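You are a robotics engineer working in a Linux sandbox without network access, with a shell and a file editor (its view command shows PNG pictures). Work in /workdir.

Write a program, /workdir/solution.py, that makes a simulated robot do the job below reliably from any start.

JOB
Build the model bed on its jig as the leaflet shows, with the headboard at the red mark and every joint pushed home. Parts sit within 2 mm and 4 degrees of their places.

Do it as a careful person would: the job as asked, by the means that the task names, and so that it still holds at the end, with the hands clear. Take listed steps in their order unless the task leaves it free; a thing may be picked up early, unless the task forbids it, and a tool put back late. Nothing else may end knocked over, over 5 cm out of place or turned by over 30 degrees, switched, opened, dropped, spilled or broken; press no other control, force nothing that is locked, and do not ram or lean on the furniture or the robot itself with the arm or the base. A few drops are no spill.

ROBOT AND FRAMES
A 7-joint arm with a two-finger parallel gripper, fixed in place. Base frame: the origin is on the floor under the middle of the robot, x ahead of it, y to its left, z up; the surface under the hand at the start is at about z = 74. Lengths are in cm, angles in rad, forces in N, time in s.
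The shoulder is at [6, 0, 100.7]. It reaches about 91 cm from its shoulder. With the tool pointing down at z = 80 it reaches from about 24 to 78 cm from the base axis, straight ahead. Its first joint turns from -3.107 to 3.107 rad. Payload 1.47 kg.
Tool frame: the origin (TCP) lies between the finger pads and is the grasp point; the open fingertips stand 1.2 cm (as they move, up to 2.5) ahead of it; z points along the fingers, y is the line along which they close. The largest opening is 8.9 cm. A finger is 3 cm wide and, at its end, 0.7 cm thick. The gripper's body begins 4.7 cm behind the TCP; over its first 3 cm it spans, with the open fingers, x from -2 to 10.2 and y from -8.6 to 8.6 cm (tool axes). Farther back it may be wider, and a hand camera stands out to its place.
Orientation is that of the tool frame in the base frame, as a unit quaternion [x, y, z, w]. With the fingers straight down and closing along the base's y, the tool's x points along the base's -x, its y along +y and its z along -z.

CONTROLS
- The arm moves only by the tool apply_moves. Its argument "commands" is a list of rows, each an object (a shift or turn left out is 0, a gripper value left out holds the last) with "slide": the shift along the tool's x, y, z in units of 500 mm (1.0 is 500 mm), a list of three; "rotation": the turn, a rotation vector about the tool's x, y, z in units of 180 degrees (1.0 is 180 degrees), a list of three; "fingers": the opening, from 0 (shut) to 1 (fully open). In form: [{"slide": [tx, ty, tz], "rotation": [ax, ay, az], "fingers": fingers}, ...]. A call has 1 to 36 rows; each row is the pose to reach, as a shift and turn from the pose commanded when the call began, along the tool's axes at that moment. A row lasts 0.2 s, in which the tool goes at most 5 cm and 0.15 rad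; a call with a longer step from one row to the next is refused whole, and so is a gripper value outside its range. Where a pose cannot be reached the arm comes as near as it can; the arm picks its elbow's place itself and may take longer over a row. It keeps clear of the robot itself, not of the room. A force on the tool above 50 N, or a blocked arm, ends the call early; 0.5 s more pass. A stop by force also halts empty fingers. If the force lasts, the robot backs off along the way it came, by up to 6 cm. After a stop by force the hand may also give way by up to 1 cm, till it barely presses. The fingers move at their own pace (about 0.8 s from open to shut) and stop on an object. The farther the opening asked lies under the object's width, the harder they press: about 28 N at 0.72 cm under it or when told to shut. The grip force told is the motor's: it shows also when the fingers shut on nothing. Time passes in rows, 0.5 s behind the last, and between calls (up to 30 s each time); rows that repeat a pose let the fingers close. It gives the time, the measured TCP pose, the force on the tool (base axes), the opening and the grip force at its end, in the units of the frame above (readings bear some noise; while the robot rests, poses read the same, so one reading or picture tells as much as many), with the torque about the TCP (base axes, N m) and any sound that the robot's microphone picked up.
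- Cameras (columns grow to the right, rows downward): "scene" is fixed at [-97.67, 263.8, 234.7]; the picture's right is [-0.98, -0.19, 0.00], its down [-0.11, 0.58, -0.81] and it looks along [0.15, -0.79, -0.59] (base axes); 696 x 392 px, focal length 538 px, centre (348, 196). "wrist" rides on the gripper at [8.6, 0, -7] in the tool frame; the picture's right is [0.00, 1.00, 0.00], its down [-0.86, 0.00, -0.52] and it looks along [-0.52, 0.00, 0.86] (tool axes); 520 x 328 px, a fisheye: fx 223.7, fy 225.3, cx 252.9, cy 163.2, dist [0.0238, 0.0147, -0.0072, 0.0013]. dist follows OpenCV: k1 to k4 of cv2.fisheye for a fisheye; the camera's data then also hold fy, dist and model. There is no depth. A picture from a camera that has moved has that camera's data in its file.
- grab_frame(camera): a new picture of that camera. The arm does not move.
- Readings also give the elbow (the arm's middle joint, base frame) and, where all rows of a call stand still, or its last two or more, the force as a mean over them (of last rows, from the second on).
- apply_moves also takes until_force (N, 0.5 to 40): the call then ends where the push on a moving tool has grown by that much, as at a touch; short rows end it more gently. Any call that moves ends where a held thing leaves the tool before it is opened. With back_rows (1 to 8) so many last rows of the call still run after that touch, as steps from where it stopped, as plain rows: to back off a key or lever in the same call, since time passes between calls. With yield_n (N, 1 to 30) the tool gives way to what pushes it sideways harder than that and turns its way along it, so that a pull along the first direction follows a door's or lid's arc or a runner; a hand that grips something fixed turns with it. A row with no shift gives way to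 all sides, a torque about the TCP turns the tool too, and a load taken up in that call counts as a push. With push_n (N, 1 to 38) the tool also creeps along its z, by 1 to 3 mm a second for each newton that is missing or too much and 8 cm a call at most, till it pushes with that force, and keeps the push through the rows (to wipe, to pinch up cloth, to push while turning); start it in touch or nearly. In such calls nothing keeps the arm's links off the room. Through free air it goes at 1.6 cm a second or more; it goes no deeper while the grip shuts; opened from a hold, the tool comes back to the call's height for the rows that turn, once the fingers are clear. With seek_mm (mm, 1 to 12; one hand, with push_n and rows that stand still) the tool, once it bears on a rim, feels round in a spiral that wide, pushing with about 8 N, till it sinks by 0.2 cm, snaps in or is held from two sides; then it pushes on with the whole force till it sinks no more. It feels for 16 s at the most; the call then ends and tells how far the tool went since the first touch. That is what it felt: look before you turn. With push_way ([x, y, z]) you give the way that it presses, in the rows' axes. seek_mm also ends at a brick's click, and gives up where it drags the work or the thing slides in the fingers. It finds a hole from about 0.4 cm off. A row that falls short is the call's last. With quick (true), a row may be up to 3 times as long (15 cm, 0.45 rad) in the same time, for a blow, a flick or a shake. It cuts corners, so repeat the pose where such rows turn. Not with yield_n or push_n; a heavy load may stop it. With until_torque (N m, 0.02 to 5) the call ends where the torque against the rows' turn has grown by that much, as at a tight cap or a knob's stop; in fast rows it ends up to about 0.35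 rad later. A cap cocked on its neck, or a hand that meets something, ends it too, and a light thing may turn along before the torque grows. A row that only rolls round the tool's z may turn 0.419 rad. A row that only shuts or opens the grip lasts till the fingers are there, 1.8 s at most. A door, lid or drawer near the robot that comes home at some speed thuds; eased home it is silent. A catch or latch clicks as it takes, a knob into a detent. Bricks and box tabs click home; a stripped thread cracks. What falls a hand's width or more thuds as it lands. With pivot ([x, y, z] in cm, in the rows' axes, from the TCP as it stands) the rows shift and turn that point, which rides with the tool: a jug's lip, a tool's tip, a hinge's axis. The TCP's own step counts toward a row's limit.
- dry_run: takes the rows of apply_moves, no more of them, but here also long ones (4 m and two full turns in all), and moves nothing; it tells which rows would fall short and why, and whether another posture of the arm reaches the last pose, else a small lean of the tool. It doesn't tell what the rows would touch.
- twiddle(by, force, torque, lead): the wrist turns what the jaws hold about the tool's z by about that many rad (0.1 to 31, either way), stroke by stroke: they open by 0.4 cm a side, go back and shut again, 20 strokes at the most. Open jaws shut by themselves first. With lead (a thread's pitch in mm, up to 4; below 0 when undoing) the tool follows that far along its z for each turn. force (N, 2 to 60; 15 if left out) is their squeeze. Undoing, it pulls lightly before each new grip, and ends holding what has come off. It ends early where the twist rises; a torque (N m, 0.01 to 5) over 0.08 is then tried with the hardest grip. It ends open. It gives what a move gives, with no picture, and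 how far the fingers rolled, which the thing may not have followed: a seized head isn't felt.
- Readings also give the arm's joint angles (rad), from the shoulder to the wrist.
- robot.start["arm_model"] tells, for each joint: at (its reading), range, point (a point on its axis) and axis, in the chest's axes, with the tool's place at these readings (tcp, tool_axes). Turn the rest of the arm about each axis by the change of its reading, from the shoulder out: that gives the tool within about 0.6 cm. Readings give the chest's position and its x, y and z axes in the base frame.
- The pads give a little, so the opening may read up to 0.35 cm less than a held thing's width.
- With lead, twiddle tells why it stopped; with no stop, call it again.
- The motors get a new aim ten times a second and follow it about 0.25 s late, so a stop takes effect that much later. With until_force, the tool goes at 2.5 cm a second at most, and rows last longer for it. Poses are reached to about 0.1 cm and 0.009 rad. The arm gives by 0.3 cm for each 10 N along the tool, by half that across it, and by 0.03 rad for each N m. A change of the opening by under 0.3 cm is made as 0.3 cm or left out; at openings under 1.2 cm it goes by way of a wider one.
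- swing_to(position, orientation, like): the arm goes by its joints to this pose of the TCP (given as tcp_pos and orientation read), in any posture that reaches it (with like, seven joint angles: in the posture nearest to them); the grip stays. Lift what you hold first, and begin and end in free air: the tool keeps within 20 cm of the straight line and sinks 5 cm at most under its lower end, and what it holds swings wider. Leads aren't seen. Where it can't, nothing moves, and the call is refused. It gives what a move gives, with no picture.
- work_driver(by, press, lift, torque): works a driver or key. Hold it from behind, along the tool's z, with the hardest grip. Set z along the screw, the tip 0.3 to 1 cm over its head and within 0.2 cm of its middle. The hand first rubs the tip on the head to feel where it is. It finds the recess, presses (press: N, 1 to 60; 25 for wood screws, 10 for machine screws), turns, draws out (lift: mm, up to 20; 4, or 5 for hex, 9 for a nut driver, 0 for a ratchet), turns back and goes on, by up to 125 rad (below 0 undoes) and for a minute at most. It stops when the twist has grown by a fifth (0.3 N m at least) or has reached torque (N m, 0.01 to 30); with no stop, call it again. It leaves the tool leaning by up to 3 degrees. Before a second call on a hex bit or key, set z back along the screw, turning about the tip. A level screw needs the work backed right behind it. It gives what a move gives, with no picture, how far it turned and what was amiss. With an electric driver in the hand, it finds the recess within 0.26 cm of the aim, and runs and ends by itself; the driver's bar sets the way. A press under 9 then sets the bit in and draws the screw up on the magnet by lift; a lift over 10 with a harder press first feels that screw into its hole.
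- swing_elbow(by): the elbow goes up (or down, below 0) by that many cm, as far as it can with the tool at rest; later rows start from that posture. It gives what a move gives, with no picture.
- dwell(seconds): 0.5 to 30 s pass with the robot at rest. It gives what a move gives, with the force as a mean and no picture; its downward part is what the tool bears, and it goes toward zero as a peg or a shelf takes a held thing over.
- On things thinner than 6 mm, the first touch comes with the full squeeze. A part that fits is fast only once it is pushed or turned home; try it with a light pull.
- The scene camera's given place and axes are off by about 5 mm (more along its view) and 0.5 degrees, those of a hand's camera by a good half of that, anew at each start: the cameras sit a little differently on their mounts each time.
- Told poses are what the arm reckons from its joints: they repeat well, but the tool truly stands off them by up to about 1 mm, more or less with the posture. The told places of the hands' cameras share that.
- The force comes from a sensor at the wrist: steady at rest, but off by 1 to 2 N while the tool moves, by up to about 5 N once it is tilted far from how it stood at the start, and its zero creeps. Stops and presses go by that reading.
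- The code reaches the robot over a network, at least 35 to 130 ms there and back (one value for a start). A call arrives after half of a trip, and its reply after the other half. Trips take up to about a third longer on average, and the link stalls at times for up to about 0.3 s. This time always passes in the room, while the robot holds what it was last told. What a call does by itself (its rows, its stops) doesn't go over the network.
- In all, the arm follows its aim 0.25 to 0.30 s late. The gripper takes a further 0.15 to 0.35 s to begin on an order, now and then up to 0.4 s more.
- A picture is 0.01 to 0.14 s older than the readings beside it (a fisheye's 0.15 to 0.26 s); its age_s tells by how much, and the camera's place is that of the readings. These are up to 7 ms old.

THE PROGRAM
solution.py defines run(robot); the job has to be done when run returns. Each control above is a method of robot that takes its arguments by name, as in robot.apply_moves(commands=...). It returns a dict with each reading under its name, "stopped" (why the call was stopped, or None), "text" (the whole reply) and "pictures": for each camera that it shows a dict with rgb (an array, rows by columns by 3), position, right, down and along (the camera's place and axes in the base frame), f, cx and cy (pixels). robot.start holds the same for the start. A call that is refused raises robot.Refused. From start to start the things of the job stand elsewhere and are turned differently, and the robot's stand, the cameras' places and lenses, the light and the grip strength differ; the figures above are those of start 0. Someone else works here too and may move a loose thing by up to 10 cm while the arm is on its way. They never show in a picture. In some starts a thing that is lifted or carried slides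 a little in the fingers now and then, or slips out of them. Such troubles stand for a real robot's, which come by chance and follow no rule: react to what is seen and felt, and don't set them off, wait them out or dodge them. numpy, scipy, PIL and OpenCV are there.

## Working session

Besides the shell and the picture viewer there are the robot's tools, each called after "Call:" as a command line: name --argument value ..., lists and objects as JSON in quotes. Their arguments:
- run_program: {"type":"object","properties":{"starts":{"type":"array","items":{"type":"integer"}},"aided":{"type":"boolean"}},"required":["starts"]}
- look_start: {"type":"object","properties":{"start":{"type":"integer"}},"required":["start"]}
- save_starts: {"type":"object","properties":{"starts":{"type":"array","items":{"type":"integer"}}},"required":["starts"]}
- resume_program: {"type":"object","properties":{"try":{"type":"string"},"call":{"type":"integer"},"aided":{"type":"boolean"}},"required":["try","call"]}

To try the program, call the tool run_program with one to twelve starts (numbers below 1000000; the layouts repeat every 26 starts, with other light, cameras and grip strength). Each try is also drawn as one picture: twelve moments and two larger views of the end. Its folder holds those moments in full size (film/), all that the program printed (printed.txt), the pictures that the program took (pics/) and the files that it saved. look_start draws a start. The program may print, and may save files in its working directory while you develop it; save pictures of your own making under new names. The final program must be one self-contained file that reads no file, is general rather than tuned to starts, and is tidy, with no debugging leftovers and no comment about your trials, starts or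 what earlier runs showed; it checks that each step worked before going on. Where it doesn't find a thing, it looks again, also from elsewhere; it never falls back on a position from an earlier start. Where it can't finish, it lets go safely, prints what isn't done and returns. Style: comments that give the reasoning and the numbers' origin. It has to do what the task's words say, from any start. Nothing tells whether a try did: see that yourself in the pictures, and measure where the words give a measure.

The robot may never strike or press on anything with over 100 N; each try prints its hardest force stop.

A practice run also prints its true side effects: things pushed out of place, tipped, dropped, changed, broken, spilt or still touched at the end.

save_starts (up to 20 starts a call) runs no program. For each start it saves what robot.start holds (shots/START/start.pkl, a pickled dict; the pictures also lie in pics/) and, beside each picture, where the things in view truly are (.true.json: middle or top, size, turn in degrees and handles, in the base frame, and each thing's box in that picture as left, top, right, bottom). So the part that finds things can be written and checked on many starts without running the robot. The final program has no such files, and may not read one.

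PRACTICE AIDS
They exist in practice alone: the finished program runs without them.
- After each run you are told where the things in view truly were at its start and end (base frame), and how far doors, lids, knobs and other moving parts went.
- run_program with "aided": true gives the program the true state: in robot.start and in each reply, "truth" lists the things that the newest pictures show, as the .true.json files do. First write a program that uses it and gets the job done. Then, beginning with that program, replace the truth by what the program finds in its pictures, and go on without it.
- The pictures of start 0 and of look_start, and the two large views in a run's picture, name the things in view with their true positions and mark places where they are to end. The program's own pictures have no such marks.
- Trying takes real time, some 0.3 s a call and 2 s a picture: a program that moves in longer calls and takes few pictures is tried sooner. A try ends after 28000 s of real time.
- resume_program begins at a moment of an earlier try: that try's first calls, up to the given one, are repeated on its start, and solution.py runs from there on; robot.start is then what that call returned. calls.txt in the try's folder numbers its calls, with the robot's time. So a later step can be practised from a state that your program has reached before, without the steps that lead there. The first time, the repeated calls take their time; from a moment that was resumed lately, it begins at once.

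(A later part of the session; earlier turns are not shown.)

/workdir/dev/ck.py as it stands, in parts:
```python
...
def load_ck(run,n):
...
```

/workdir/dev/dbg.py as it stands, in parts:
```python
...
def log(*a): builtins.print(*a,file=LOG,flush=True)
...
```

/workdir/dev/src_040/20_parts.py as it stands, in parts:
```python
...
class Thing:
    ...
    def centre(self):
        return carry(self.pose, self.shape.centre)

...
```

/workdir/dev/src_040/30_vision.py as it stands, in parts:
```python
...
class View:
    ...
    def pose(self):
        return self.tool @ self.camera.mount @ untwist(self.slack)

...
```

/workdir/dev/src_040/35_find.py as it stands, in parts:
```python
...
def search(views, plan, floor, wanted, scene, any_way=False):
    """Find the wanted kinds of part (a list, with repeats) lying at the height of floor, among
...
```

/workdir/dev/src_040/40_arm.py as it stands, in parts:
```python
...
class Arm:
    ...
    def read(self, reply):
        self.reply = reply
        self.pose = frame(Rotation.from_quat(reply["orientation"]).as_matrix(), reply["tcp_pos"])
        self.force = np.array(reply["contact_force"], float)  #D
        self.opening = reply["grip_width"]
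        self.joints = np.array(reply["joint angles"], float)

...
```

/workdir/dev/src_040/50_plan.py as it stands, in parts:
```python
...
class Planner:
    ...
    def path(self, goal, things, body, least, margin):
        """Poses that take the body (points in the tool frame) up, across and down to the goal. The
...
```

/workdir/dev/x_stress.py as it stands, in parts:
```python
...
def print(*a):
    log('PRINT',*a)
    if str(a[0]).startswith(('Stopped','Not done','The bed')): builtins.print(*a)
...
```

View /workdir/dev/a.png

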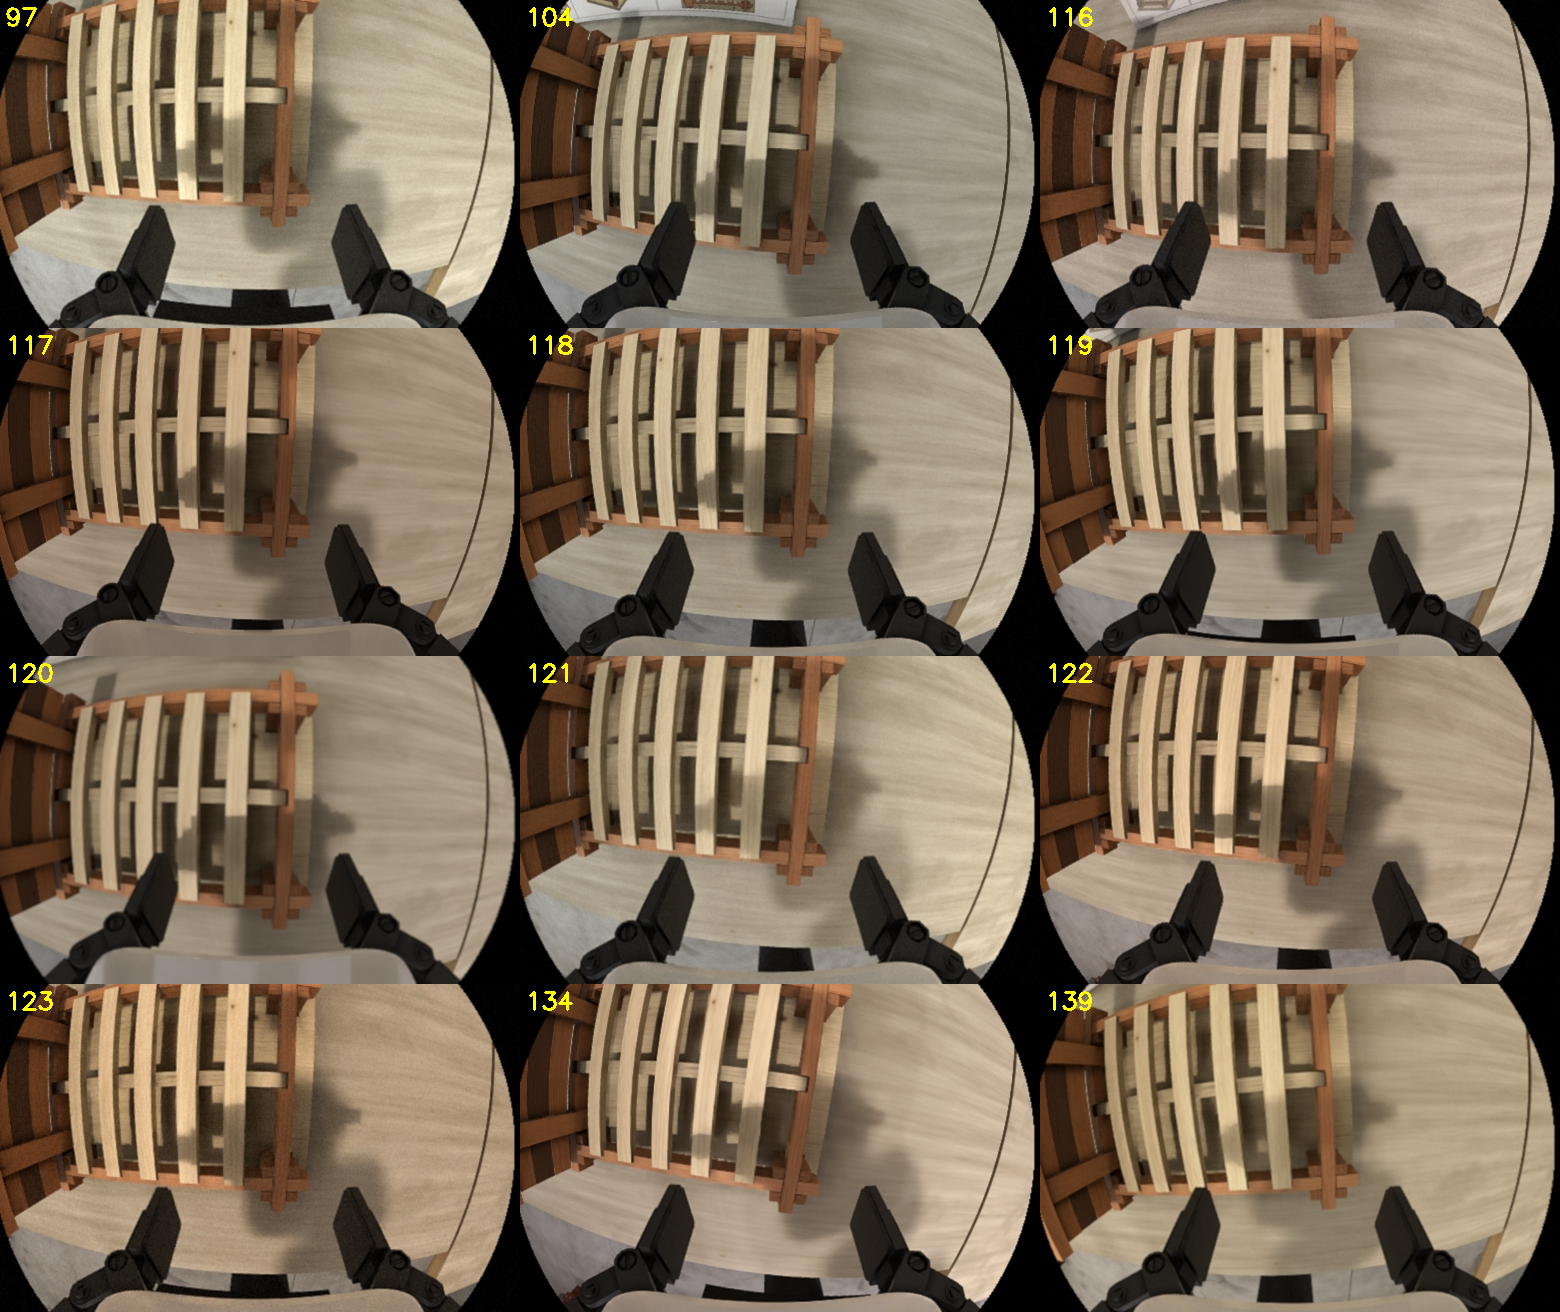

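Call:
run_program --starts '[130,131,132,133,135,136,137,138,140,141,143,148]'

```text
start 130: the program ran to its end; ended at 690 s after 413 calls; force stops 0; side effects: none; picture: runs/041_start130/film.png
truly, at the start (base frame, cm): model leg middle [47.2, 35.2, 76.8], turned -20.0 degrees; model leg middle [47.3, 44.5, 76.8], turned -52.0 degrees; model leg middle [41.8, -12.8, 76.8], turned 90.0 degrees; model leg middle [47.2, -8.5, 76.8], turned 21.0 degrees; long side rail middle [42.2, 16.6, 75.3], turned 86.0 degrees; long side rail middle [47.2, 17.1, 75.3], turned -91.0 degrees; foot rail middle [67.6, 0.5, 75.3], turned -174.0 degrees; notched head rail middle [63.5, 36.5, 75.3], turned 177.0 degrees; centre beam middle [57.3, -3.9, 74.7], turned -1.0 degrees; model slat middle [69.8, -7.7, 74.5], turned 4.0 degrees; model slat middle [65.6, -13.5, 74.5], turned -9.0 degrees; model slat middle [66.0, -18.5, 74.5], turned 1.0 degrees; model slat middle [68.6, -22.7, 74.5], turned -6.0 degrees; model slat middle [64.3, 59.9, 74.5], turned 1.0 degrees; forked post middle [41.8, 55.9, 75.0], turned -7.0 degrees; forked post middle [52.8, -19.9, 75.0], turned -1.0 degrees
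truly, at the end (base frame, cm): model leg middle [55.3, 6.1, 77.8], turned -90.0 degrees; model leg middle [72.3, 29.1, 77.8], turned -90.0 degrees; model leg middle [72.3, 6.1, 77.8], turned 90.0 degrees; model leg middle [55.3, 29.1, 77.8], turned 0.0 degrees; long side rail middle [72.4, 17.6, 79.3], turned 90.0 degrees; long side rail middle [55.3, 17.6, 79.3], turned -90.0 degrees; foot rail middle [63.8, 6.1, 79.3], turned 0.0 degrees; notched head rail middle [63.8, 29.1, 79.3], turned -180.0 degrees; centre beam middle [63.9, 17.6, 79.3], turned 90.0 degrees; model slat middle [63.9, 13.8, 80.5], turned 0.0 degrees; model slat middle [63.9, 10.0, 80.5], turned 0.0 degrees; model slat middle [63.8, 21.4, 80.5], turned 0.0 degrees; model slat middle [63.9, 17.6, 80.5], turned 0.0 degrees; model slat middle [63.9, 25.2, 80.5], turned 0.0 degrees; forked post middle [58.4, 29.1, 83.8], turned -90.0 degrees; forked post middle [69.4, 29.1, 83.8], turned 90.0 degrees
The bed is built.

start 131: the program ran to its end; ended at 756 s after 448 calls; force stops 0; side effects: none; picture: runs/041_start131/film.png
truly, at the start (base frame, cm): model leg middle [40.3, 42.3, 76.8], turned 160.0 degrees; model leg middle [36.4, 56.6, 76.8], turned -178.0 degrees; model leg middle [37.5, -3.2, 76.8], turned 68.0 degrees; model leg middle [36.3, -15.1, 76.8], turned 165.0 degrees; long side rail middle [38.5, 17.5, 75.3], turned 92.0 degrees; long side rail middle [43.8, 19.6, 75.3], turned -86.0 degrees; foot rail middle [56.1, -0.8, 75.3], turned -6.0 degrees; notched head rail middle [70.1, 36.6, 75.3], turned -4.0 degrees; centre beam middle [57.5, -5.2, 74.7], turned -1.0 degrees; model slat middle [62.8, -10.0, 74.5], turned 3.0 degrees; model slat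 middle [59.3, -15.1, 74.5], turned -4.0 degrees; model slat middle [56.4, -22.6, 74.5], turned -1.0 degrees; model slat middle [57.9, -27.6, 74.5], turned -180.0 degrees; model slat middle [66.0, 60.5, 74.5], turned 4.0 degrees; forked post middle [42.8, 52.6, 75.0], turned -8.0 degrees; forked post middle [44.0, -17.2, 75.0], turned -10.0 degrees
truly, at the end (base frame, cm): model leg middle [50.3, 6.0, 77.8], turned 90.0 degrees; model leg middle [50.3, 29.1, 77.8], turned 90.0 degrees; model leg middle [67.3, 29.0, 77.8], turned 90.0 degrees; model leg middle [67.3, 6.0, 77.8], turned -180.0 degrees; long side rail middle [67.3, 17.6, 79.3], turned 90.0 degrees; long side rail middle [50.3, 17.6, 79.3], turned -90.0 degrees; foot rail middle [58.8, 6.0, 79.3], turned 0.0 degrees; notched head rail middle [58.8, 29.1, 79.3], turned 180.0 degrees; centre beam middle [58.8, 17.6, 79.3], turned 90.0 degrees; model slat middle [58.8, 9.9, 80.5], turned 0.0 degrees; model slat middle [58.8, 21.4, 80.5], turned 0.0 degrees; model slat middle [58.8, 13.8, 80.5], turned 0.0 degrees; model slat middle [58.8, 17.6, 80.5], turned -180.0 degrees; model slat middle [58.9, 25.2, 80.5], turned -180.0 degrees; forked post middle [53.3, 29.1, 83.8], turned -90.0 degrees; forked post middle [64.3, 29.1, 83.8], turned -90.0 degrees
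slat 2: the grip missed
slat 5: the grip missed
The bed is built.

start 132: the program ran to its end; ended at 682 s after 401 calls; force stops 0; side effects: none; picture: runs/041_start132/film.png
truly, at the start (base frame, cm): model leg middle [44.2, 35.5, 76.8], turned -72.0 degrees; model leg middle [40.6, 42.5, 76.8], turned -61.0 degrees; model leg middle [42.6, -19.9, 76.8], turned -158.0 degrees; model leg middle [47.2, -8.7, 76.8], turned 154.0 degrees; long side rail middle [41.2, 9.7, 75.3], turned -97.0 degrees; long side rail middle [48.8, 21.8, 75.3], turned 91.0 degrees; foot rail middle [62.8, -6.6, 75.3], turned -3.0 degrees; notched head rail middle [65.3, 31.4, 75.3], turned -179.0 degrees; centre beam middle [65.3, -10.6, 74.7], turned 3.0 degrees; model slat middle [67.0, -14.5, 74.5], turned -1.0 degrees; model slat middle [73.4, -20.2, 74.5], turned -5.0 degrees; model slat middle [66.3, -25.3, 74.5], turned -1.0 degrees; model slat middle [67.5, -30.0, 74.5], turned 6.0 degrees; model slat middle [70.1, 55.9, 74.5], turned 2.0 degrees; forked post middle [48.6, 46.6, 75.0], turned 14.0 degrees; forked post middle [50.3, -20.1, 75.0], turned -18.0 degrees
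truly, at the end (base frame, cm): model leg middle [55.3, 1.0, 77.8], turned -90.0 degrees; model leg middle [72.3, 24.0, 77.8], turned -90.0 degrees; model leg middle [55.3, 24.0, 77.8], turned -90.0 degrees; model leg middle [72.3, 1.0, 77.8], turned 180.0 degrees; long side rail middle [55.4, 12.5, 79.3], turned -90.0 degrees; long side rail middle [72.4, 12.5, 79.3], turned 90.0 degrees; foot rail middle [63.9, 1.0, 79.3], turned 0.0 degrees; notched head rail middle [63.9, 24.0, 79.3], turned 180.0 degrees; centre beam middle [63.9, 12.5, 79.3], turned 90.0 degrees; model slat middle [63.9, 4.8, 80.5], turned 0.0 degrees; model slat middle [63.9, 16.3, 80.5], turned 0.0 degrees; model slat middle [63.9, 8.6, 80.5], turned 0.0 degrees; model slat middle [63.9, 12.4, 80.5], turned 0.0 degrees; model slat middle [63.9, 20.1, 80.5], turned 0.0 degrees; forked post middle [69.4, 24.0, 83.8], turned -90.0 degrees; forked post middle [58.4, 24.0, 83.8], turned -90.0 degrees
The bed is built.

start 133: the program ran to its end; ended at 703 s after 416 calls; force stops 0; side effects: none; picture: runs/041_start133/film.png
truly, at the start (base frame, cm): model leg middle [40.5, 48.9, 76.8], turned 18.0 degrees; model leg middle [41.9, 57.9, 76.8], turned -22.0 degrees; model leg middle [48.8, -0.2, 76.8], turned 123.0 degrees; model leg middle [46.8, -6.0, 76.8], turned -171.0 degrees; long side rail middle [41.7, 24.3, 75.3], turned 93.0 degrees; long side rail middle [46.2, 18.2, 75.3], turned -87.0 degrees; foot rail middle [64.3, -0.3, 75.3], turned -3.0 degrees; notched head rail middle [60.9, 36.1, 75.3], turned 177.0 degrees; centre beam middle [63.7, -6.5, 74.7], turned -1.0 degrees; model slat middle [67.2, -9.9, 74.5], turned 0.0 degrees; model slat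 middle [72.8, -15.5, 74.5], turned -3.0 degrees; model slat middle [70.5, -20.1, 74.5], turned -1.0 degrees; model slat middle [77.2, -25.0, 74.5], turned 9.0 degrees; model slat middle [64.5, 60.9, 74.5], turned -179.0 degrees; forked post middle [48.0, 57.4, 75.0], turned -10.0 degrees; forked post middle [44.7, -18.9, 75.0], turned -10.0 degrees
truly, at the end (base frame, cm): model leg middle [55.3, 29.1, 77.8], turned 0.0 degrees; model leg middle [72.3, 6.0, 77.8], turned -90.0 degrees; model leg middle [55.3, 6.1, 77.8], turned 90.0 degrees; model leg middle [72.3, 29.1, 77.8], turned -180.0 degrees; long side rail middle [72.3, 17.6, 79.3], turned 90.0 degrees; long side rail middle [55.3, 17.6, 79.3], turned -90.0 degrees; foot rail middle [63.8, 6.1, 79.3], turned 0.0 degrees; notched head rail middle [63.8, 29.1, 79.3], turned -180.0 degrees; centre beam middle [63.8, 17.6, 79.3], turned 90.0 degrees; model slat middle [63.8, 10.0, 80.5], turned 0.0 degrees; model slat middle [63.8, 13.8, 80.5], turned 0.0 degrees; model slat middle [63.8, 17.6, 80.5], turned 0.0 degrees; model slat middle [63.8, 21.4, 80.5], turned 0.0 degrees; model slat middle [63.9, 25.2, 80.5], turned -180.0 degrees; forked post middle [58.4, 29.1, 83.8], turned -90.0 degrees; forked post middle [69.4, 29.1, 83.8], turned -90.0 degrees
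The bed is built.

start 135: the program ran to its end; ended at 942 s after 518 calls; force stops 0; side effects: none; picture: runs/041_start135/film.png
truly, at the start (base frame, cm): model leg middle [52.3, 29.1, 76.8], turned -99.0 degrees; model leg middle [46.3, 36.9, 76.8], turned 98.0 degrees; model leg middle [52.6, -16.1, 76.8], turned -115.0 degrees; model leg middle [46.1, -10.0, 76.8], turned 45.0 degrees; long side rail middle [46.5, 10.2, 75.3], turned -90.0 degrees; long side rail middle [53.6, 5.8, 75.3], turned -92.0 degrees; foot rail middle [70.1, -9.9, 75.3], turned 2.0 degrees; notched head rail middle [68.0, 26.2, 75.3], turned -179.0 degrees; centre beam middle [68.6, -14.7, 74.7], turned 4.0 degrees; model slat middle [75.9, -20.0, 74.5], turned 5.0 degrees; model slat middle [67.9, -24.2, 74.5], turned 2.0 degrees; model slat middle [79.3, -32.6, 74.5], turned -90.0 degrees; model slat middle [64.1, -35.0, 74.5], turned 2.0 degrees; model slat middle [71.8, 51.1, 74.5], turned 9.0 degrees; forked post middle [50.0, 47.0, 75.0], turned -3.0 degrees; forked post middle [52.3, -25.3, 75.0], turned 34.0 degrees
truly, at the end (base frame, cm): model leg middle [60.3, 19.0, 77.8], turned -90.0 degrees; model leg middle [60.3, -4.0, 77.8], turned 90.0 degrees; model leg middle [77.3, -4.0, 77.8], turned -90.0 degrees; model leg middle [77.3, 19.0, 77.8], turned 90.0 degrees; long side rail middle [77.4, 7.5, 79.3], turned 90.0 degrees; long side rail middle [60.4, 7.5, 79.3], turned -90.0 degrees; foot rail middle [68.9, -4.0, 79.3], turned 0.0 degrees; notched head rail middle [68.9, 19.0, 79.3], turned 180.0 degrees; centre beam middle [68.9, 7.5, 79.3], turned 90.0 degrees; model slat middle [68.9, 7.5, 80.5], turned 0.0 degrees; model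 slat middle [68.9, -0.1, 80.5], turned 0.0 degrees; model slat middle [68.8, 15.1, 80.5], turned -180.0 degrees; model slat middle [68.9, 3.7, 80.5], turned 0.0 degrees; model slat middle [68.9, 11.3, 80.5], turned 0.0 degrees; forked post middle [74.4, 19.0, 83.8], turned -90.0 degrees; forked post middle [63.4, 19.0, 83.8], turned 90.0 degrees
right side rail: it does not sit right
right side rail: the part has to be put in again
slat 4: the part has slid in the fingers
right post: a part slipped out of the fingers
left post: the grip missed
The bed is built.

start 136: the program ran to its end; ended at 716 s after 423 calls; force stops 0; side effects: none; picture: runs/041_start136/film.png
truly, at the start (base frame, cm): model leg middle [38.4, 44.6, 76.8], turned 7.0 degrees; model leg middle [32.5, 51.6, 76.8], turned -131.0 degrees; model leg middle [41.9, -2.4, 76.8], turned 167.0 degrees; model leg middle [33.3, -0.4, 76.8], turned -148.0 degrees; long side rail middle [31.2, 24.8, 75.3], turned -86.0 degrees; long side rail middle [38.1, 22.1, 75.3], turned -85.0 degrees; foot rail middle [55.4, 3.6, 75.3], turned 4.0 degrees; notched head rail middle [56.0, 41.1, 75.3], turned 172.0 degrees; centre beam middle [58.1, -1.6, 74.7], turned 1.0 degrees; model slat middle [55.0, -5.8, 74.5], turned -7.0 degrees; model slat middle [55.6, -10.6, 74.5], turned 179.0 degrees; model slat middle [35.1, -17.0, 74.5], turned -89.0 degrees; model slat middle [74.5, -14.1, 74.5], turned 42.0 degrees; model slat middle [58.9, 66.4, 74.5], turned -4.0 degrees; forked post middle [37.7, 56.0, 75.0], turned 0.0 degrees; forked post middle [40.5, -16.6, 75.0], turned 5.0 degrees
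truly, at the end (base frame, cm): model leg middle [45.3, 34.0, 77.8], turned -90.0 degrees; model leg middle [62.3, 34.1, 77.8], turned -180.0 degrees; model leg middle [62.3, 11.0, 77.8], turned -180.0 degrees; model leg middle [45.3, 11.0, 77.8], turned -180.0 degrees; long side rail middle [45.4, 22.5, 79.3], turned -90.0 degrees; long side rail middle [62.4, 22.6, 79.3], turned 90.0 degrees; foot rail middle [53.9, 11.0, 79.3], turned 0.0 degrees; notched head rail middle [53.9, 34.1, 79.3], turned -180.0 degrees; centre beam middle [53.9, 22.6, 79.3], turned 90.0 degrees; model slat middle [53.9, 14.9, 80.5], turned 0.0 degrees; model slat middle [53.8, 18.8, 80.5], turned -180.0 degrees; model slat middle [53.8, 22.6, 80.5], turned 0.0 degrees; model slat middle [53.9, 26.4, 80.5], turned 0.0 degrees; model slat middle [53.8, 30.2, 80.5], turned 0.0 degrees; forked post middle [48.4, 34.1, 83.8], turned -90.0 degrees; forked post middle [59.4, 34.1, 83.8], turned 90.0 degrees
plank 2: the grip missed
The bed is built.

start 137: the program ran to its end; ended at 835 s after 468 calls; force stops 0; side effects: none; picture: runs/041_start137/film.png
truly, at the start (base frame, cm): model leg middle [43.8, 37.7, 76.8], turned 74.0 degrees; model leg middle [42.2, 54.9, 76.8], turned 128.0 degrees; model leg middle [42.9, -20.3, 76.8], turned -153.0 degrees; model leg middle [44.0, -9.6, 76.8], turned 81.0 degrees; long side rail middle [43.8, 9.3, 75.3], turned 79.0 degrees; long side rail middle [50.6, 9.6, 75.3], turned -92.0 degrees; foot rail middle [75.6, -6.4, 75.3], turned 6.0 degrees; notched head rail middle [62.6, 32.4, 75.3], turned -179.0 degrees; centre beam middle [61.6, -11.0, 74.7], turned 2.0 degrees; model slat middle [65.5, -16.0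, 74.5], turned 1.0 degrees; model slat middle [64.5, -20.1, 74.5], turned -1.0 degrees; model slat middle [61.8, -24.2, 74.5], turned 5.0 degrees; model slat middle [65.0, -30.0, 74.5], turned -12.0 degrees; model slat middle [67.9, 56.2, 74.5], turned -4.0 degrees; forked post middle [48.3, 49.6, 75.0], turned 1.0 degrees; forked post middle [49.2, -25.6, 75.0], turned -7.0 degrees
truly, at the end (base frame, cm): model leg middle [55.3, 1.1, 77.8], turned 0.0 degrees; model leg middle [72.3, 24.1, 77.8], turned 90.0 degrees; model leg middle [55.3, 24.0, 77.8], turned -90.0 degrees; model leg middle [72.3, 1.1, 77.8], turned 90.0 degrees; long side rail middle [72.4, 12.6, 79.3], turned 90.0 degrees; long side rail middle [55.3, 12.5, 79.3], turned -90.0 degrees; foot rail middle [63.9, 1.1, 79.3], turned 0.0 degrees; notched head rail middle [63.9, 24.1, 79.3], turned -180.0 degrees; centre beam middle [63.8, 12.5, 79.3], turned 90.0 degrees; model slat middle [63.9, 5.0, 80.5], turned 0.0 degrees; model slat middle [63.9, 8.8, 80.5], turned 0.0 degrees; model slat middle [63.8, 16.4, 80.5], turned 0.0 degrees; model slat middle [63.8, 12.6, 80.5], turned 0.0 degrees; model slat middle [63.8, 20.2, 80.5], turned 0.0 degrees; forked post middle [58.4, 24.1, 83.8], turned -90.0 degrees; forked post middle [69.4, 24.1, 83.8], turned -90.0 degrees
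head rail: a part slipped out of the fingers
slat 1: the grip missed
right post: a part slipped out of the fingers
The bed is built.

start 138: the program ran to its end; ended at 691 s after 380 calls; force stops 0; side effects: none; picture: runs/041_start138/film.png
truly, at the start (base frame, cm): model leg middle [42.2, 45.9, 76.8], turned 141.0 degrees; model leg middle [43.2, 28.3, 76.8], turned 20.0 degrees; model leg middle [55.3, -38.0, 76.8], turned 151.0 degrees; model leg middle [54.8, -30.7, 76.8], turned -154.0 degrees; long side rail middle [41.2, -0.1, 75.3], turned 87.0 degrees; long side rail middle [49.2, 9.7, 75.3], turned -92.0 degrees; foot rail middle [66.9, -14.5, 75.3], turned 9.0 degrees; notched head rail middle [65.0, 20.5, 75.3], turned 178.0 degrees; centre beam middle [52.2, -21.0, 74.7], turned -2.0 degrees; model slat middle [61.6, -25.1, 74.5], turned -2.0 degrees; model slat middle [74.6, -30.6, 74.5], turned 180.0 degrees; model slat middle [69.3, -38.2, 74.5], turned -150.0 degrees; model slat middle [50.4, -43.8, 74.5], turned -6.0 degrees; model slat middle [69.8, 46.6, 74.5], turned 3.0 degrees; forked post middle [48.7, 39.5, 75.0], turned -2.0 degrees; forked post middle [45.6, -33.1, 75.0], turned 22.0 degrees
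truly, at the end (base frame, cm): model leg middle [72.3, -9.0, 77.8], turned 90.0 degrees; model leg middle [55.3, -9.0, 77.8], turned 0.0 degrees; model leg middle [72.3, 14.0, 77.8], turned -180.0 degrees; model leg middle [55.3, 14.0, 77.8], turned -90.0 degrees; long side rail middle [55.4, 2.5, 79.3], turned -90.0 degrees; long side rail middle [72.4, 2.5, 79.3], turned 90.0 degrees; foot rail middle [63.9, -9.0, 79.3], turned 0.0 degrees; notched head rail middle [63.9, 14.0, 79.3], turned -180.0 degrees; centre beam middle [63.9, 2.5, 79.3], turned 90.0 degrees; model slat middle [63.9, -5.1, 80.5], turned 0.0 degrees; model slat middle [63.8, 2.5, 80.5], turned -180.0 degrees; model slat middle [63.9, 6.3, 80.5], turned -180.0 degrees; model slat middle [63.8, -1.3, 80.5], turned 0.0 degrees; model slat middle [63.9, 10.1, 80.5], turned 0.0 degrees; forked post middle [69.4, 14.0, 83.8], turned -90.0 degrees; forked post middle [58.4, 14.0, 83.8], turned 90.0 degrees
The bed is built.

start 140: the program ran to its end; ended at 674 s after 388 calls; force stops 0; side effects: none; picture: runs/041_start140/film.png
truly, at the start (base frame, cm): model leg middle [36.7, 44.6, 76.8], turned 121.0 degrees; model leg middle [32.9, 60.0, 76.8], turned -117.0 degrees; model leg middle [30.6, -6.1, 76.8], turned 98.0 degrees; model leg middle [30.5, -11.3, 76.8], turned -99.0 degrees; long side rail middle [33.1, 17.1, 75.3], turned 93.0 degrees; long side rail middle [40.0, 11.8, 75.3], turned -90.0 degrees; foot rail middle [61.2, -1.9, 75.3], turned -3.0 degrees; notched head rail middle [48.2, 36.0, 75.3], turned 179.0 degrees; centre beam middle [46.2, -6.2, 74.7], turned 0.0 degrees; model slat middle [57.4, -10.8, 74.5], turned -5.0 degrees; model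 slat middle [56.6, -15.5, 74.5], turned -2.0 degrees; model slat middle [55.4, -19.4, 74.5], turned 0.0 degrees; model slat middle [50.4, -27.7, 74.5], turned 42.0 degrees; model slat middle [54.8, 60.0, 74.5], turned 0.0 degrees; forked post middle [41.0, 56.4, 75.0], turned 3.0 degrees; forked post middle [37.5, -14.6, 75.0], turned 4.0 degrees
truly, at the end (base frame, cm): model leg middle [62.3, 29.1, 77.8], turned 90.0 degrees; model leg middle [62.3, 6.0, 77.8], turned -180.0 degrees; model leg middle [45.3, 6.1, 77.8], turned 180.0 degrees; model leg middle [45.3, 29.1, 77.8], turned -90.0 degrees; long side rail middle [62.3, 17.6, 79.3], turned 90.0 degrees; long side rail middle [45.3, 17.6, 79.3], turned -90.0 degrees; foot rail middle [53.9, 6.1, 79.3], turned 0.0 degrees; notched head rail middle [53.9, 29.1, 79.3], turned -180.0 degrees; centre beam middle [53.8, 17.6, 79.3], turned 90.0 degrees; model slat middle [53.9, 10.0, 80.5], turned 0.0 degrees; model slat middle [53.9, 13.8, 80.5], turned 0.0 degrees; model slat middle [53.9, 21.4, 80.5], turned 0.0 degrees; model slat middle [53.9, 17.6, 80.5], turned 0.0 degrees; model slat middle [53.9, 25.2, 80.5], turned 0.0 degrees; forked post middle [48.4, 29.1, 83.8], turned -90.0 degrees; forked post middle [59.4, 29.1, 83.8], turned -90.0 degrees
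right foot leg: the grip missed
right post: the part has slid in the fingers
The bed is built.

start 141: the program ran to its end; ended at 657 s after 240 calls; force stops 0; side effects: bed leg1 on the floor; picture: runs/041_start141/film.png
truly, at the start (base frame, cm): model leg middle [38.8, 30.8, 76.8], turned -164.0 degrees; model leg middle [35.6, 37.0, 76.8], turned 64.0 degrees; model leg middle [36.9, -11.3, 76.8], turned 27.0 degrees; model leg middle [44.5, -14.8, 76.8], turned 11.0 degrees; long side rail middle [32.3, 13.1, 75.3], turned 96.0 degrees; long side rail middle [36.7, 12.3, 75.3], turned -90.0 degrees; foot rail middle [56.5, -7.1, 75.3], turned 1.0 degrees; notched head rail middle [55.4, 32.3, 75.3], turned 178.0 degrees; centre beam middle [54.2, -10.4, 74.7], turned 0.0 degrees; model slat middle [30.6, -13.8, 74.5], turned -89.0 degrees; model slat middle [58.6, -16.3, 74.5], turned 9.0 degrees; model slat middle [52.2, -23.6, 74.5], turned 8.0 degrees; model slat middle [57.8, -36.9, 74.5], turned 21.0 degrees; model slat middle [52.9, 56.5, 74.5], turned 2.0 degrees; forked post middle [34.5, 47.1, 75.0], turned 6.0 degrees; forked post middle [38.3, -24.6, 75.0], turned 10.0 degrees
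truly, at the end (base frame, cm): model leg middle [45.4, 56.3, 2.8], turned -69.0 degrees; model leg middle [62.3, 1.0, 77.8], turned 0.0 degrees; model leg middle [45.3, 1.0, 77.8], turned 90.0 degrees; model leg middle [62.3, 24.1, 77.8], turned 0.0 degrees; long side rail middle [32.3, 13.1, 75.3], turned 96.0 degrees; long side rail middle [36.7, 12.3, 75.3], turned -90.0 degrees; foot rail middle [56.5, -7.1, 75.3], turned 1.0 degrees; notched head rail middle [55.4, 32.3, 75.3], turned 178.0 degrees; centre beam middle [54.2, -10.4, 74.7], turned 0.0 degrees; model slat middle [30.6, -13.8, 74.5], turned -89.0 degrees; model slat middle [58.6, -16.3, 74.5], turned 9.0 degrees; model slat middle [52.2, -23.6, 74.5], turned 8.0 degrees; model slat middle [52.9, 56.5, 74.5], turned 2.0 degrees; forked post middle [34.5, 47.1, 75.0], turned 6.0 degrees; forked post middle [38.3, -24.6, 75.0], turned 10.0 degrees; cherry plank middle [51.0, 36.2, 75.2], turned -2.0 degrees
right foot leg: a part is not where it was
right head leg: a part slipped out of the fingers
left head leg: no leg was found
left head leg: no leg was found
left head leg: no leg was found
Stopped: left head leg was given up
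Not done: left head leg, right side rail, left side rail, foot rail, head rail, centre beam, slat 1, slat 2, slat 3, slat 4, slat 5, right post, left post, plank 1, plank 2, plank 3, cap

start 143: the program ran to its end; ended at 696 s after 397 calls; force stops 0; side effects: none; picture: runs/041_start143/film.png
truly, at the start (base frame, cm): model leg middle [37.0, 46.4, 76.8], turned 148.0 degrees; model leg middle [38.6, 33.0, 76.8], turned 159.0 degrees; model leg middle [44.1, -14.1, 76.8], turned 0.0 degrees; model leg middle [37.9, -23.6, 76.8], turned 14.0 degrees; long side rail middle [37.2, 12.1, 75.3], turned 82.0 degrees; long side rail middle [43.8, 16.0, 75.3], turned -90.0 degrees; foot rail middle [57.4, -5.8, 75.3], turned -4.0 degrees; notched head rail middle [58.6, 30.8, 75.3], turned -179.0 degrees; centre beam middle [59.5, -10.3, 74.7], turned 2.0 degrees; model slat middle [62.5, -14.4, 74.5], turned -2.0 degrees; model slat middle [61.2, -19.0, 74.5], turned -3.0 degrees; model slat middle [59.6, -22.9, 74.5], turned 1.0 degrees; model slat middle [60.5, -27.8, 74.5], turned 1.0 degrees; model slat middle [56.4, 56.7, 74.5], turned 2.0 degrees; forked post middle [43.1, 50.7, 75.0], turned -6.0 degrees; forked post middle [43.0, -23.9, 75.0], turned 0.0 degrees
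truly, at the end (base frame, cm): model leg middle [67.3, 1.0, 77.8], turned 90.0 degrees; model leg middle [50.3, 1.0, 77.8], turned 90.0 degrees; model leg middle [67.3, 24.0, 77.8], turned 0.0 degrees; model leg middle [50.3, 24.0, 77.8], turned 90.0 degrees; long side rail middle [67.3, 12.5, 79.3], turned 90.0 degrees; long side rail middle [50.3, 12.5, 79.3], turned -90.0 degrees; foot rail middle [58.9, 1.0, 79.3], turned 0.0 degrees; notched head rail middle [58.8, 24.0, 79.3], turned 180.0 degrees; centre beam middle [58.9, 12.5, 79.3], turned 90.0 degrees; model slat middle [58.8, 4.9, 80.5], turned 0.0 degrees; model slat middle [58.8, 8.7, 80.5], turned 0.0 degrees; model slat middle [58.8, 12.5, 80.5], turned 0.0 degrees; model slat middle [58.8, 16.3, 80.5], turned 0.0 degrees; model slat middle [58.8, 20.2, 80.5], turned 0.0 degrees; forked post middle [53.4, 24.1, 83.8], turned -90.0 degrees; forked post middle [64.4, 24.1, 83.8], turned 90.0 degrees
The bed is built.

start 148: the program ran to its end; ended at 697 s after 411 calls; force stops 0; side effects: none; picture: runs/041_start148/film.png
truly, at the start (base frame, cm): model leg middle [42.4, 32.7, 76.8], turned -178.0 degrees; model leg middle [35.8, 46.7, 76.8], turned -27.0 degrees; model leg middle [35.7, -8.5, 76.8], turned 100.0 degrees; model leg middle [37.6, -18.3, 76.8], turned -175.0 degrees; long side rail middle [36.0, 17.0, 75.3], turned 90.0 degrees; long side rail middle [42.8, 10.2, 75.3], turned -96.0 degrees; foot rail middle [60.6, -1.2, 75.3], turned 4.0 degrees; notched head rail middle [60.9, 35.2, 75.3], turned 180.0 degrees; centre beam middle [59.8, -5.7, 74.7], turned 4.0 degrees; model slat middle [62.6, -11.2, 74.5], turned 2.0 degrees; model slat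 middle [59.2, -15.8, 74.5], turned -3.0 degrees; model slat middle [60.4, -19.4, 74.5], turned 0.0 degrees; model slat middle [59.5, -23.2, 74.5], turned -179.0 degrees; model slat middle [61.0, 60.0, 74.5], turned -174.0 degrees; forked post middle [43.5, 49.7, 75.0], turned 7.0 degrees; forked post middle [45.1, -14.9, 75.0], turned 30.0 degrees
truly, at the end (base frame, cm): model leg middle [50.3, 29.1, 77.8], turned 180.0 degrees; model leg middle [67.3, 6.0, 77.8], turned -90.0 degrees; model leg middle [67.3, 29.0, 77.8], turned 90.0 degrees; model leg middle [50.3, 6.1, 77.8], turned 180.0 degrees; long side rail middle [67.3, 17.5, 79.3], turned 90.0 degrees; long side rail middle [50.3, 17.6, 79.3], turned -90.0 degrees; foot rail middle [58.8, 6.1, 79.3], turned 0.0 degrees; notched head rail middle [58.9, 29.0, 79.3], turned 180.0 degrees; centre beam middle [58.8, 17.6, 79.3], turned 90.0 degrees; model slat middle [58.9, 9.9, 80.5], turned 0.0 degrees; model slat middle [58.8, 17.6, 80.5], turned 0.0 degrees; model slat middle [58.9, 21.4, 80.5], turned 0.0 degrees; model slat middle [58.8, 13.7, 80.5], turned 180.0 degrees; model slat middle [58.9, 25.1, 80.5], turned 180.0 degrees; forked post middle [64.4, 29.1, 83.8], turned -90.0 degrees; forked post middle [53.4, 29.1, 83.8], turned 90.0 degrees
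The bed is built.
```

```bash
cd /workdir; sync; grep -v "edge \[" runs/041_start141/log.txt | sed -n 1,75p | cut -c1-190; grep -h DROP runs/0{28,30,31,39,40,41}_*/log.txt | cut -c1-170 | wc -l
```

```text
survey 20
survey [53.818 12.518 73.872  0.     0.001  1.571] [ 8.544 -0.084 -7.347]
right foot leg 43.4
   <checkpoint step call 37>
  see leg True ev 119/151 38/42
  see leg False ev 23/100 6/24
   [v1 call 39]
 TROUBLE a part is not where it was
right foot leg 76.7
   <checkpoint step call 39>
   [v2 call 41]
   [v3 call 43]
   [v4 call 45]
   [v5 call 47]
   [v6 call 49]
  DOUBT leg [38.846 30.838 76.693] ev 69/457 31/211 18.790855681303956
  FOUND flat leg 73.9 False [32.713 30.295 76.674] [ 0. -0.  1.] ev 279/377 189/240 True
 find again [38.846 30.838 76.693] []
right foot leg 90.9
   <checkpoint step call 49>
  see leg True ev 117/150 36/42
   [v7 call 51]
 pick leg cost 0.1 tilt 0.00 roll -0.00 moved [ 0.011 -0.008 -0.003] None w 3.2 22.0 [0.005 0.009 0.039]
  free [-0.022  0.004  0.008] gain 2.9 True
   [v8 call 55]
  hand [-0.066  0.033 -0.017  0.002  0.001 -0.   ] work [ 0.006 -0.09   0.009] ev 77/110 25/31
  free [ 0.024 -0.032  0.001] gain 0.5 True
   [v9 call 57]
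  hand [-0.006  0.003 -0.011  0.003  0.001  0.001] work [-0.067  0.001 -0.004] ev 77/110 28/32
  align 1 [-0.042  0.026  0.005 -0.001 -0.003 -0.001]
   <checkpoint hover call 58>
  lower stopped in row 8:  [-0.042  0.026 -0.054  0.001 -0.003 -0.001] [0.1 0.  0. ]
   [v10 call 62]
  measure leg 1 [ 0.016 -0.02  -0.04 ] 0.012 ev 117/148 28/32
right head leg 114.5
   <checkpoint step call 62>
  see leg True ev 114/150 33/42
   [v11 call 64]
 pick leg cost 0.1 tilt 0.00 roll -0.00 moved [-0.    -0.037 -0.002] None w 3.2 22.1 [-0.013  0.04  -0.009]
  free [-0.007 -0.011  0.008] gain 3.2 True
   [v12 call 68]
  hand [-0.083 -0.008 -0.023  0.004  0.001  0.001] work [-0.019 -0.087  0.013] ev 74/110 27/32
  DROP leg stopped in row 4: the held thing left the tool; the commanded pose is now the measured one 0.0 [37.86 29.25 83.26] 126.6
 TROUBLE a part slipped out of the fingers
right head leg 129.6
   <checkpoint step call 71>
   [v13 call 73]
   [v14 call 75]
   [v15 call 77]
   [v16 call 79]
   [v17 call 81]
 find again [37.797 29.178 81.238] ['leg']
   [v18 call 83]
   [v19 call 85]
   [v20 call 87]
   [v21 call 89]
   [v22 call 91]
   [v23 call 93]
 find again [37.797 29.178 81.238] ['leg']
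  SWING [32.68 55.87 91.29] [ 34.367 -27.959  92.328] [ 1.04   0.33   0.155  1.92  -0.653  0.578  1.129]
   [v24 call 97]
   [v25 call 99]
   [v26 call 101]
   [v27 call 103]
   [v28 call 105]
   [v29 call 107]
   [v30 call 109]
   [v31 call 111]
   [v32 call 113]
   [v33 call 115]
   [v34 call 117]
  measure leg 3 [ 0.023 -0.019  0.037] 0.003 ev 188/249 104/135
 find again [37.797 29.178 81.238] ['leg']
right head leg 259.3
   <checkpoint step call 117>
32
```

```bash
cd /workdir; cat > dev/t_drops.py <<'E'
exec(open('/workdir/dev/ck.py').read())
import re
for d in sorted(sum((glob.glob(f'/workdir/runs/{r}_*') for r in sys.argv[1:]),[])):
    L=open(d+'/log.txt').read().splitlines(); run=os.path.basename(d)
    for i,l in enumerate(L):
        if not l.startswith('  DROP'): continue
        kind=l[7:].split(' stopped')[0].split(' None')[0]
        pos=np.array(re.findall(r'\[([^\]]*)\]',l)[-1].split(),float)
        ck=lambda rng:[int(m.group(1)) for q in rng if (m:=re.search(r'checkpoint step call (\d+)',q))]
        a=load_ck(run,ck(L[:i])[-1]); nx=ck(L[i:]); m=load_ck(run,nx[0]); z=load_ck(run,nx[1]) if len(nx)>1 else m
        same=lambda A,B:[t for t in A if t.kind==kind and not any(o.kind==kind and np.linalg.norm(o.centre-t.centre)<.3 for o in B)]
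        src=same(a.loose,m.loose); new=same(z.loose,m.loose)
        edge=a.jig.centre[0]-24.5
        s=f'{run:14}{kind:13} from {src[0].centre[:2].round(0) if src else None} edge {src[0].centre[0]-edge if src else 0:4.0f} hand {pos.round(0)}'
        if new and src: s+=f' lands {new[0].centre.round(0)} shift {(new[0].centre-src[0].centre)[:2].round(0)} up {new[0].pose[2,:3].round(1)}'
        print(s)
E
python3 dev/t_drops.py 028 030 031 039 040 041
```

```text
028_start27   cap           from [59. 54.] edge   25 hand [59. 48. 79.] lands [59. 54. 75.] shift [-0. -0.] up [-0. -0.  1.]
028_start43   cherry plank  from [55. 42.] edge   21 hand [59. 29. 95.] lands [59. 29. 83.] shift [  4. -13.] up [ 0.  0. -1.]
030_start54   side rail     from [41. 10.] edge    2 hand [55. 12. 86.] lands [42. 12. 74.] shift [0. 3.] up [-0.  1. -0.]
030_start55   head rail     from [61. 36.] edge   22 hand [62. 33. 85.] lands [61. 38. 75.] shift [0. 2.] up [-0.  1. -0.]
030_start55   slat          from [ 77. -25.] edge   38 hand [ 73. -18.  79.] lands [ 77. -23.  75.] shift [-1.  2.] up [-0.  0.  1.]
030_start55   dark plank    from [61. 45.] edge   22 hand [62. 29. 94.] lands [62. 36. 75.] shift [ 1. -9.] up [-0.  1.  0.]
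030_start55   dark plank    from [62. 36.] edge   23 hand [58.  5. 86.] lands [55. -4. 75.] shift [ -7. -40.] up [0. 1. 0.]
030_start55   cap           from [68. 55.] edge   29 hand [57. 50. 79.] lands [65. 53. 75.] shift [-3. -1.] up [-0. -0.  1.]
031_start88   slat          from [ 50. -28.] edge   21 hand [52. -1. 85.] lands [52. -7. 75.] shift [ 2. 21.] up [-0.   0.1  1. ]
031_start88   post          from None edge    0 hand [ 41. -10.  87.]
031_start91   beam          from [ 60. -10.] edge   25 hand [61.  2. 85.] lands [59. -4. 79.] shift [-0.  7.] up [ 0.3  0.2 -0.9]
031_start97   side rail     from [37.  4.] edge    8 hand [43. 10. 85.] lands [41.  6. 74.] shift [4. 2.] up [-0. -1.  0.]
039_start105  slat          from [66. 61.] edge   32 hand [60. 55. 81.] lands [65. 61. 74.] shift [-1.  0.] up [-0. -0.  1.]
039_start108  post          from [ 35. -12.] edge    5 hand [ 38. -10.  83.] lands [ 37. -10.  75.] shift [2. 1.] up [ 1. -0. -0.]
039_start108  post          from [38. 61.] edge    9 hand [44. -5. 83.] lands [43. -5. 75.] shift [  5. -66.] up [-1.  0. -0.]
039_start108  cap           from [53. 60.] edge   24 hand [53. 45. 88.] lands [54. 51. 75.] shift [ 0. -9.] up [ 0. -0.  1.]
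039_start109  side rail     from [54.  6.] edge    9 hand [60.  7. 85.] lands [54.  7. 74.] shift [0. 1.] up [ 0.  1. -0.]
039_start110  leg           from [38. 45.] edge    9 hand [42. 39. 82.] lands [41. 40. 77.] shift [ 3. -5.] up [ 0. -0.  1.]
039_start110  leg           from [41. 40.] edge   12 hand [44. 36. 83.] lands [42. 38. 77.] shift [ 1. -1.] up [-0.  -0.8  0.6]
039_start113  beam          from [ 59. -20.] edge   25 hand [ 61. -14.  85.] lands [ 59. -18.  75.] shift [0. 2.] up [ 0. -0.  1.]
039_start114  head rail     from [48. 36.] edge   19 hand [50. 34. 86.] lands [48. 36. 75.] shift [-0.  0.] up [ 0. -0.  1.]
039_start97   head rail     from [52. 34.] edge   22 hand [52. 33. 85.] lands [52. 34. 75.] shift [-0.  0.] up [0. 0. 1.]
040_start104  beam          from [57. -4.] edge   18 hand [63. 12. 85.] lands [62. -1. 78.] shift [5. 3.] up [ 0.3 -1.  -0. ]
040_start119  dark plank    from [52. 23.] edge   23 hand [ 39. -16.  79.] lands [ 44. -21.  75.] shift [ -8. -44.] up [ 0. -0.  1.]
040_start122  leg           from [36. -8.] edge    2 hand [67. 29. 84.] lands [63. 30. 77.] shift [27. 39.] up [-1. -0.  0.]
040_start97   leg           from [ 33. -17.] edge    3 hand [ 44. -10.  83.] lands [ 32. -10.  75.] shift [-1.  6.] up [-1.  0. -0.]
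040_start97   slat          from [ 56. -21.] edge   27 hand [55. -3. 85.] lands [55. -9. 74.] shift [-1. 12.] up [ 0. -0.  1.]
040_start97   post          from [ 40. -25.] edge   10 hand [ 41. -17.  85.] lands [ 42. -22.  75.] shift [2. 2.] up [ 1. -0.  0.]
041_start135  post          from [ 52. -25.] edge    8 hand [51.  4. 84.] lands [50. -3. 75.] shift [-2. 22.] up [0. 1. 0.]
041_start137  head rail     from [63. 32.] edge   23 hand [64. 25. 86.] lands [63. 29. 75.] shift [ 1. -3.] up [-0.  0.  1.]
041_start137  post          from [ 49. -26.] edge   10 hand [56. -5. 93.] lands [53. -7. 76.] shift [ 4. 18.] up [0.1 1.  0.2]
041_start141  leg           from [33. 30.] edge    3 hand [38. 29. 83.]
```

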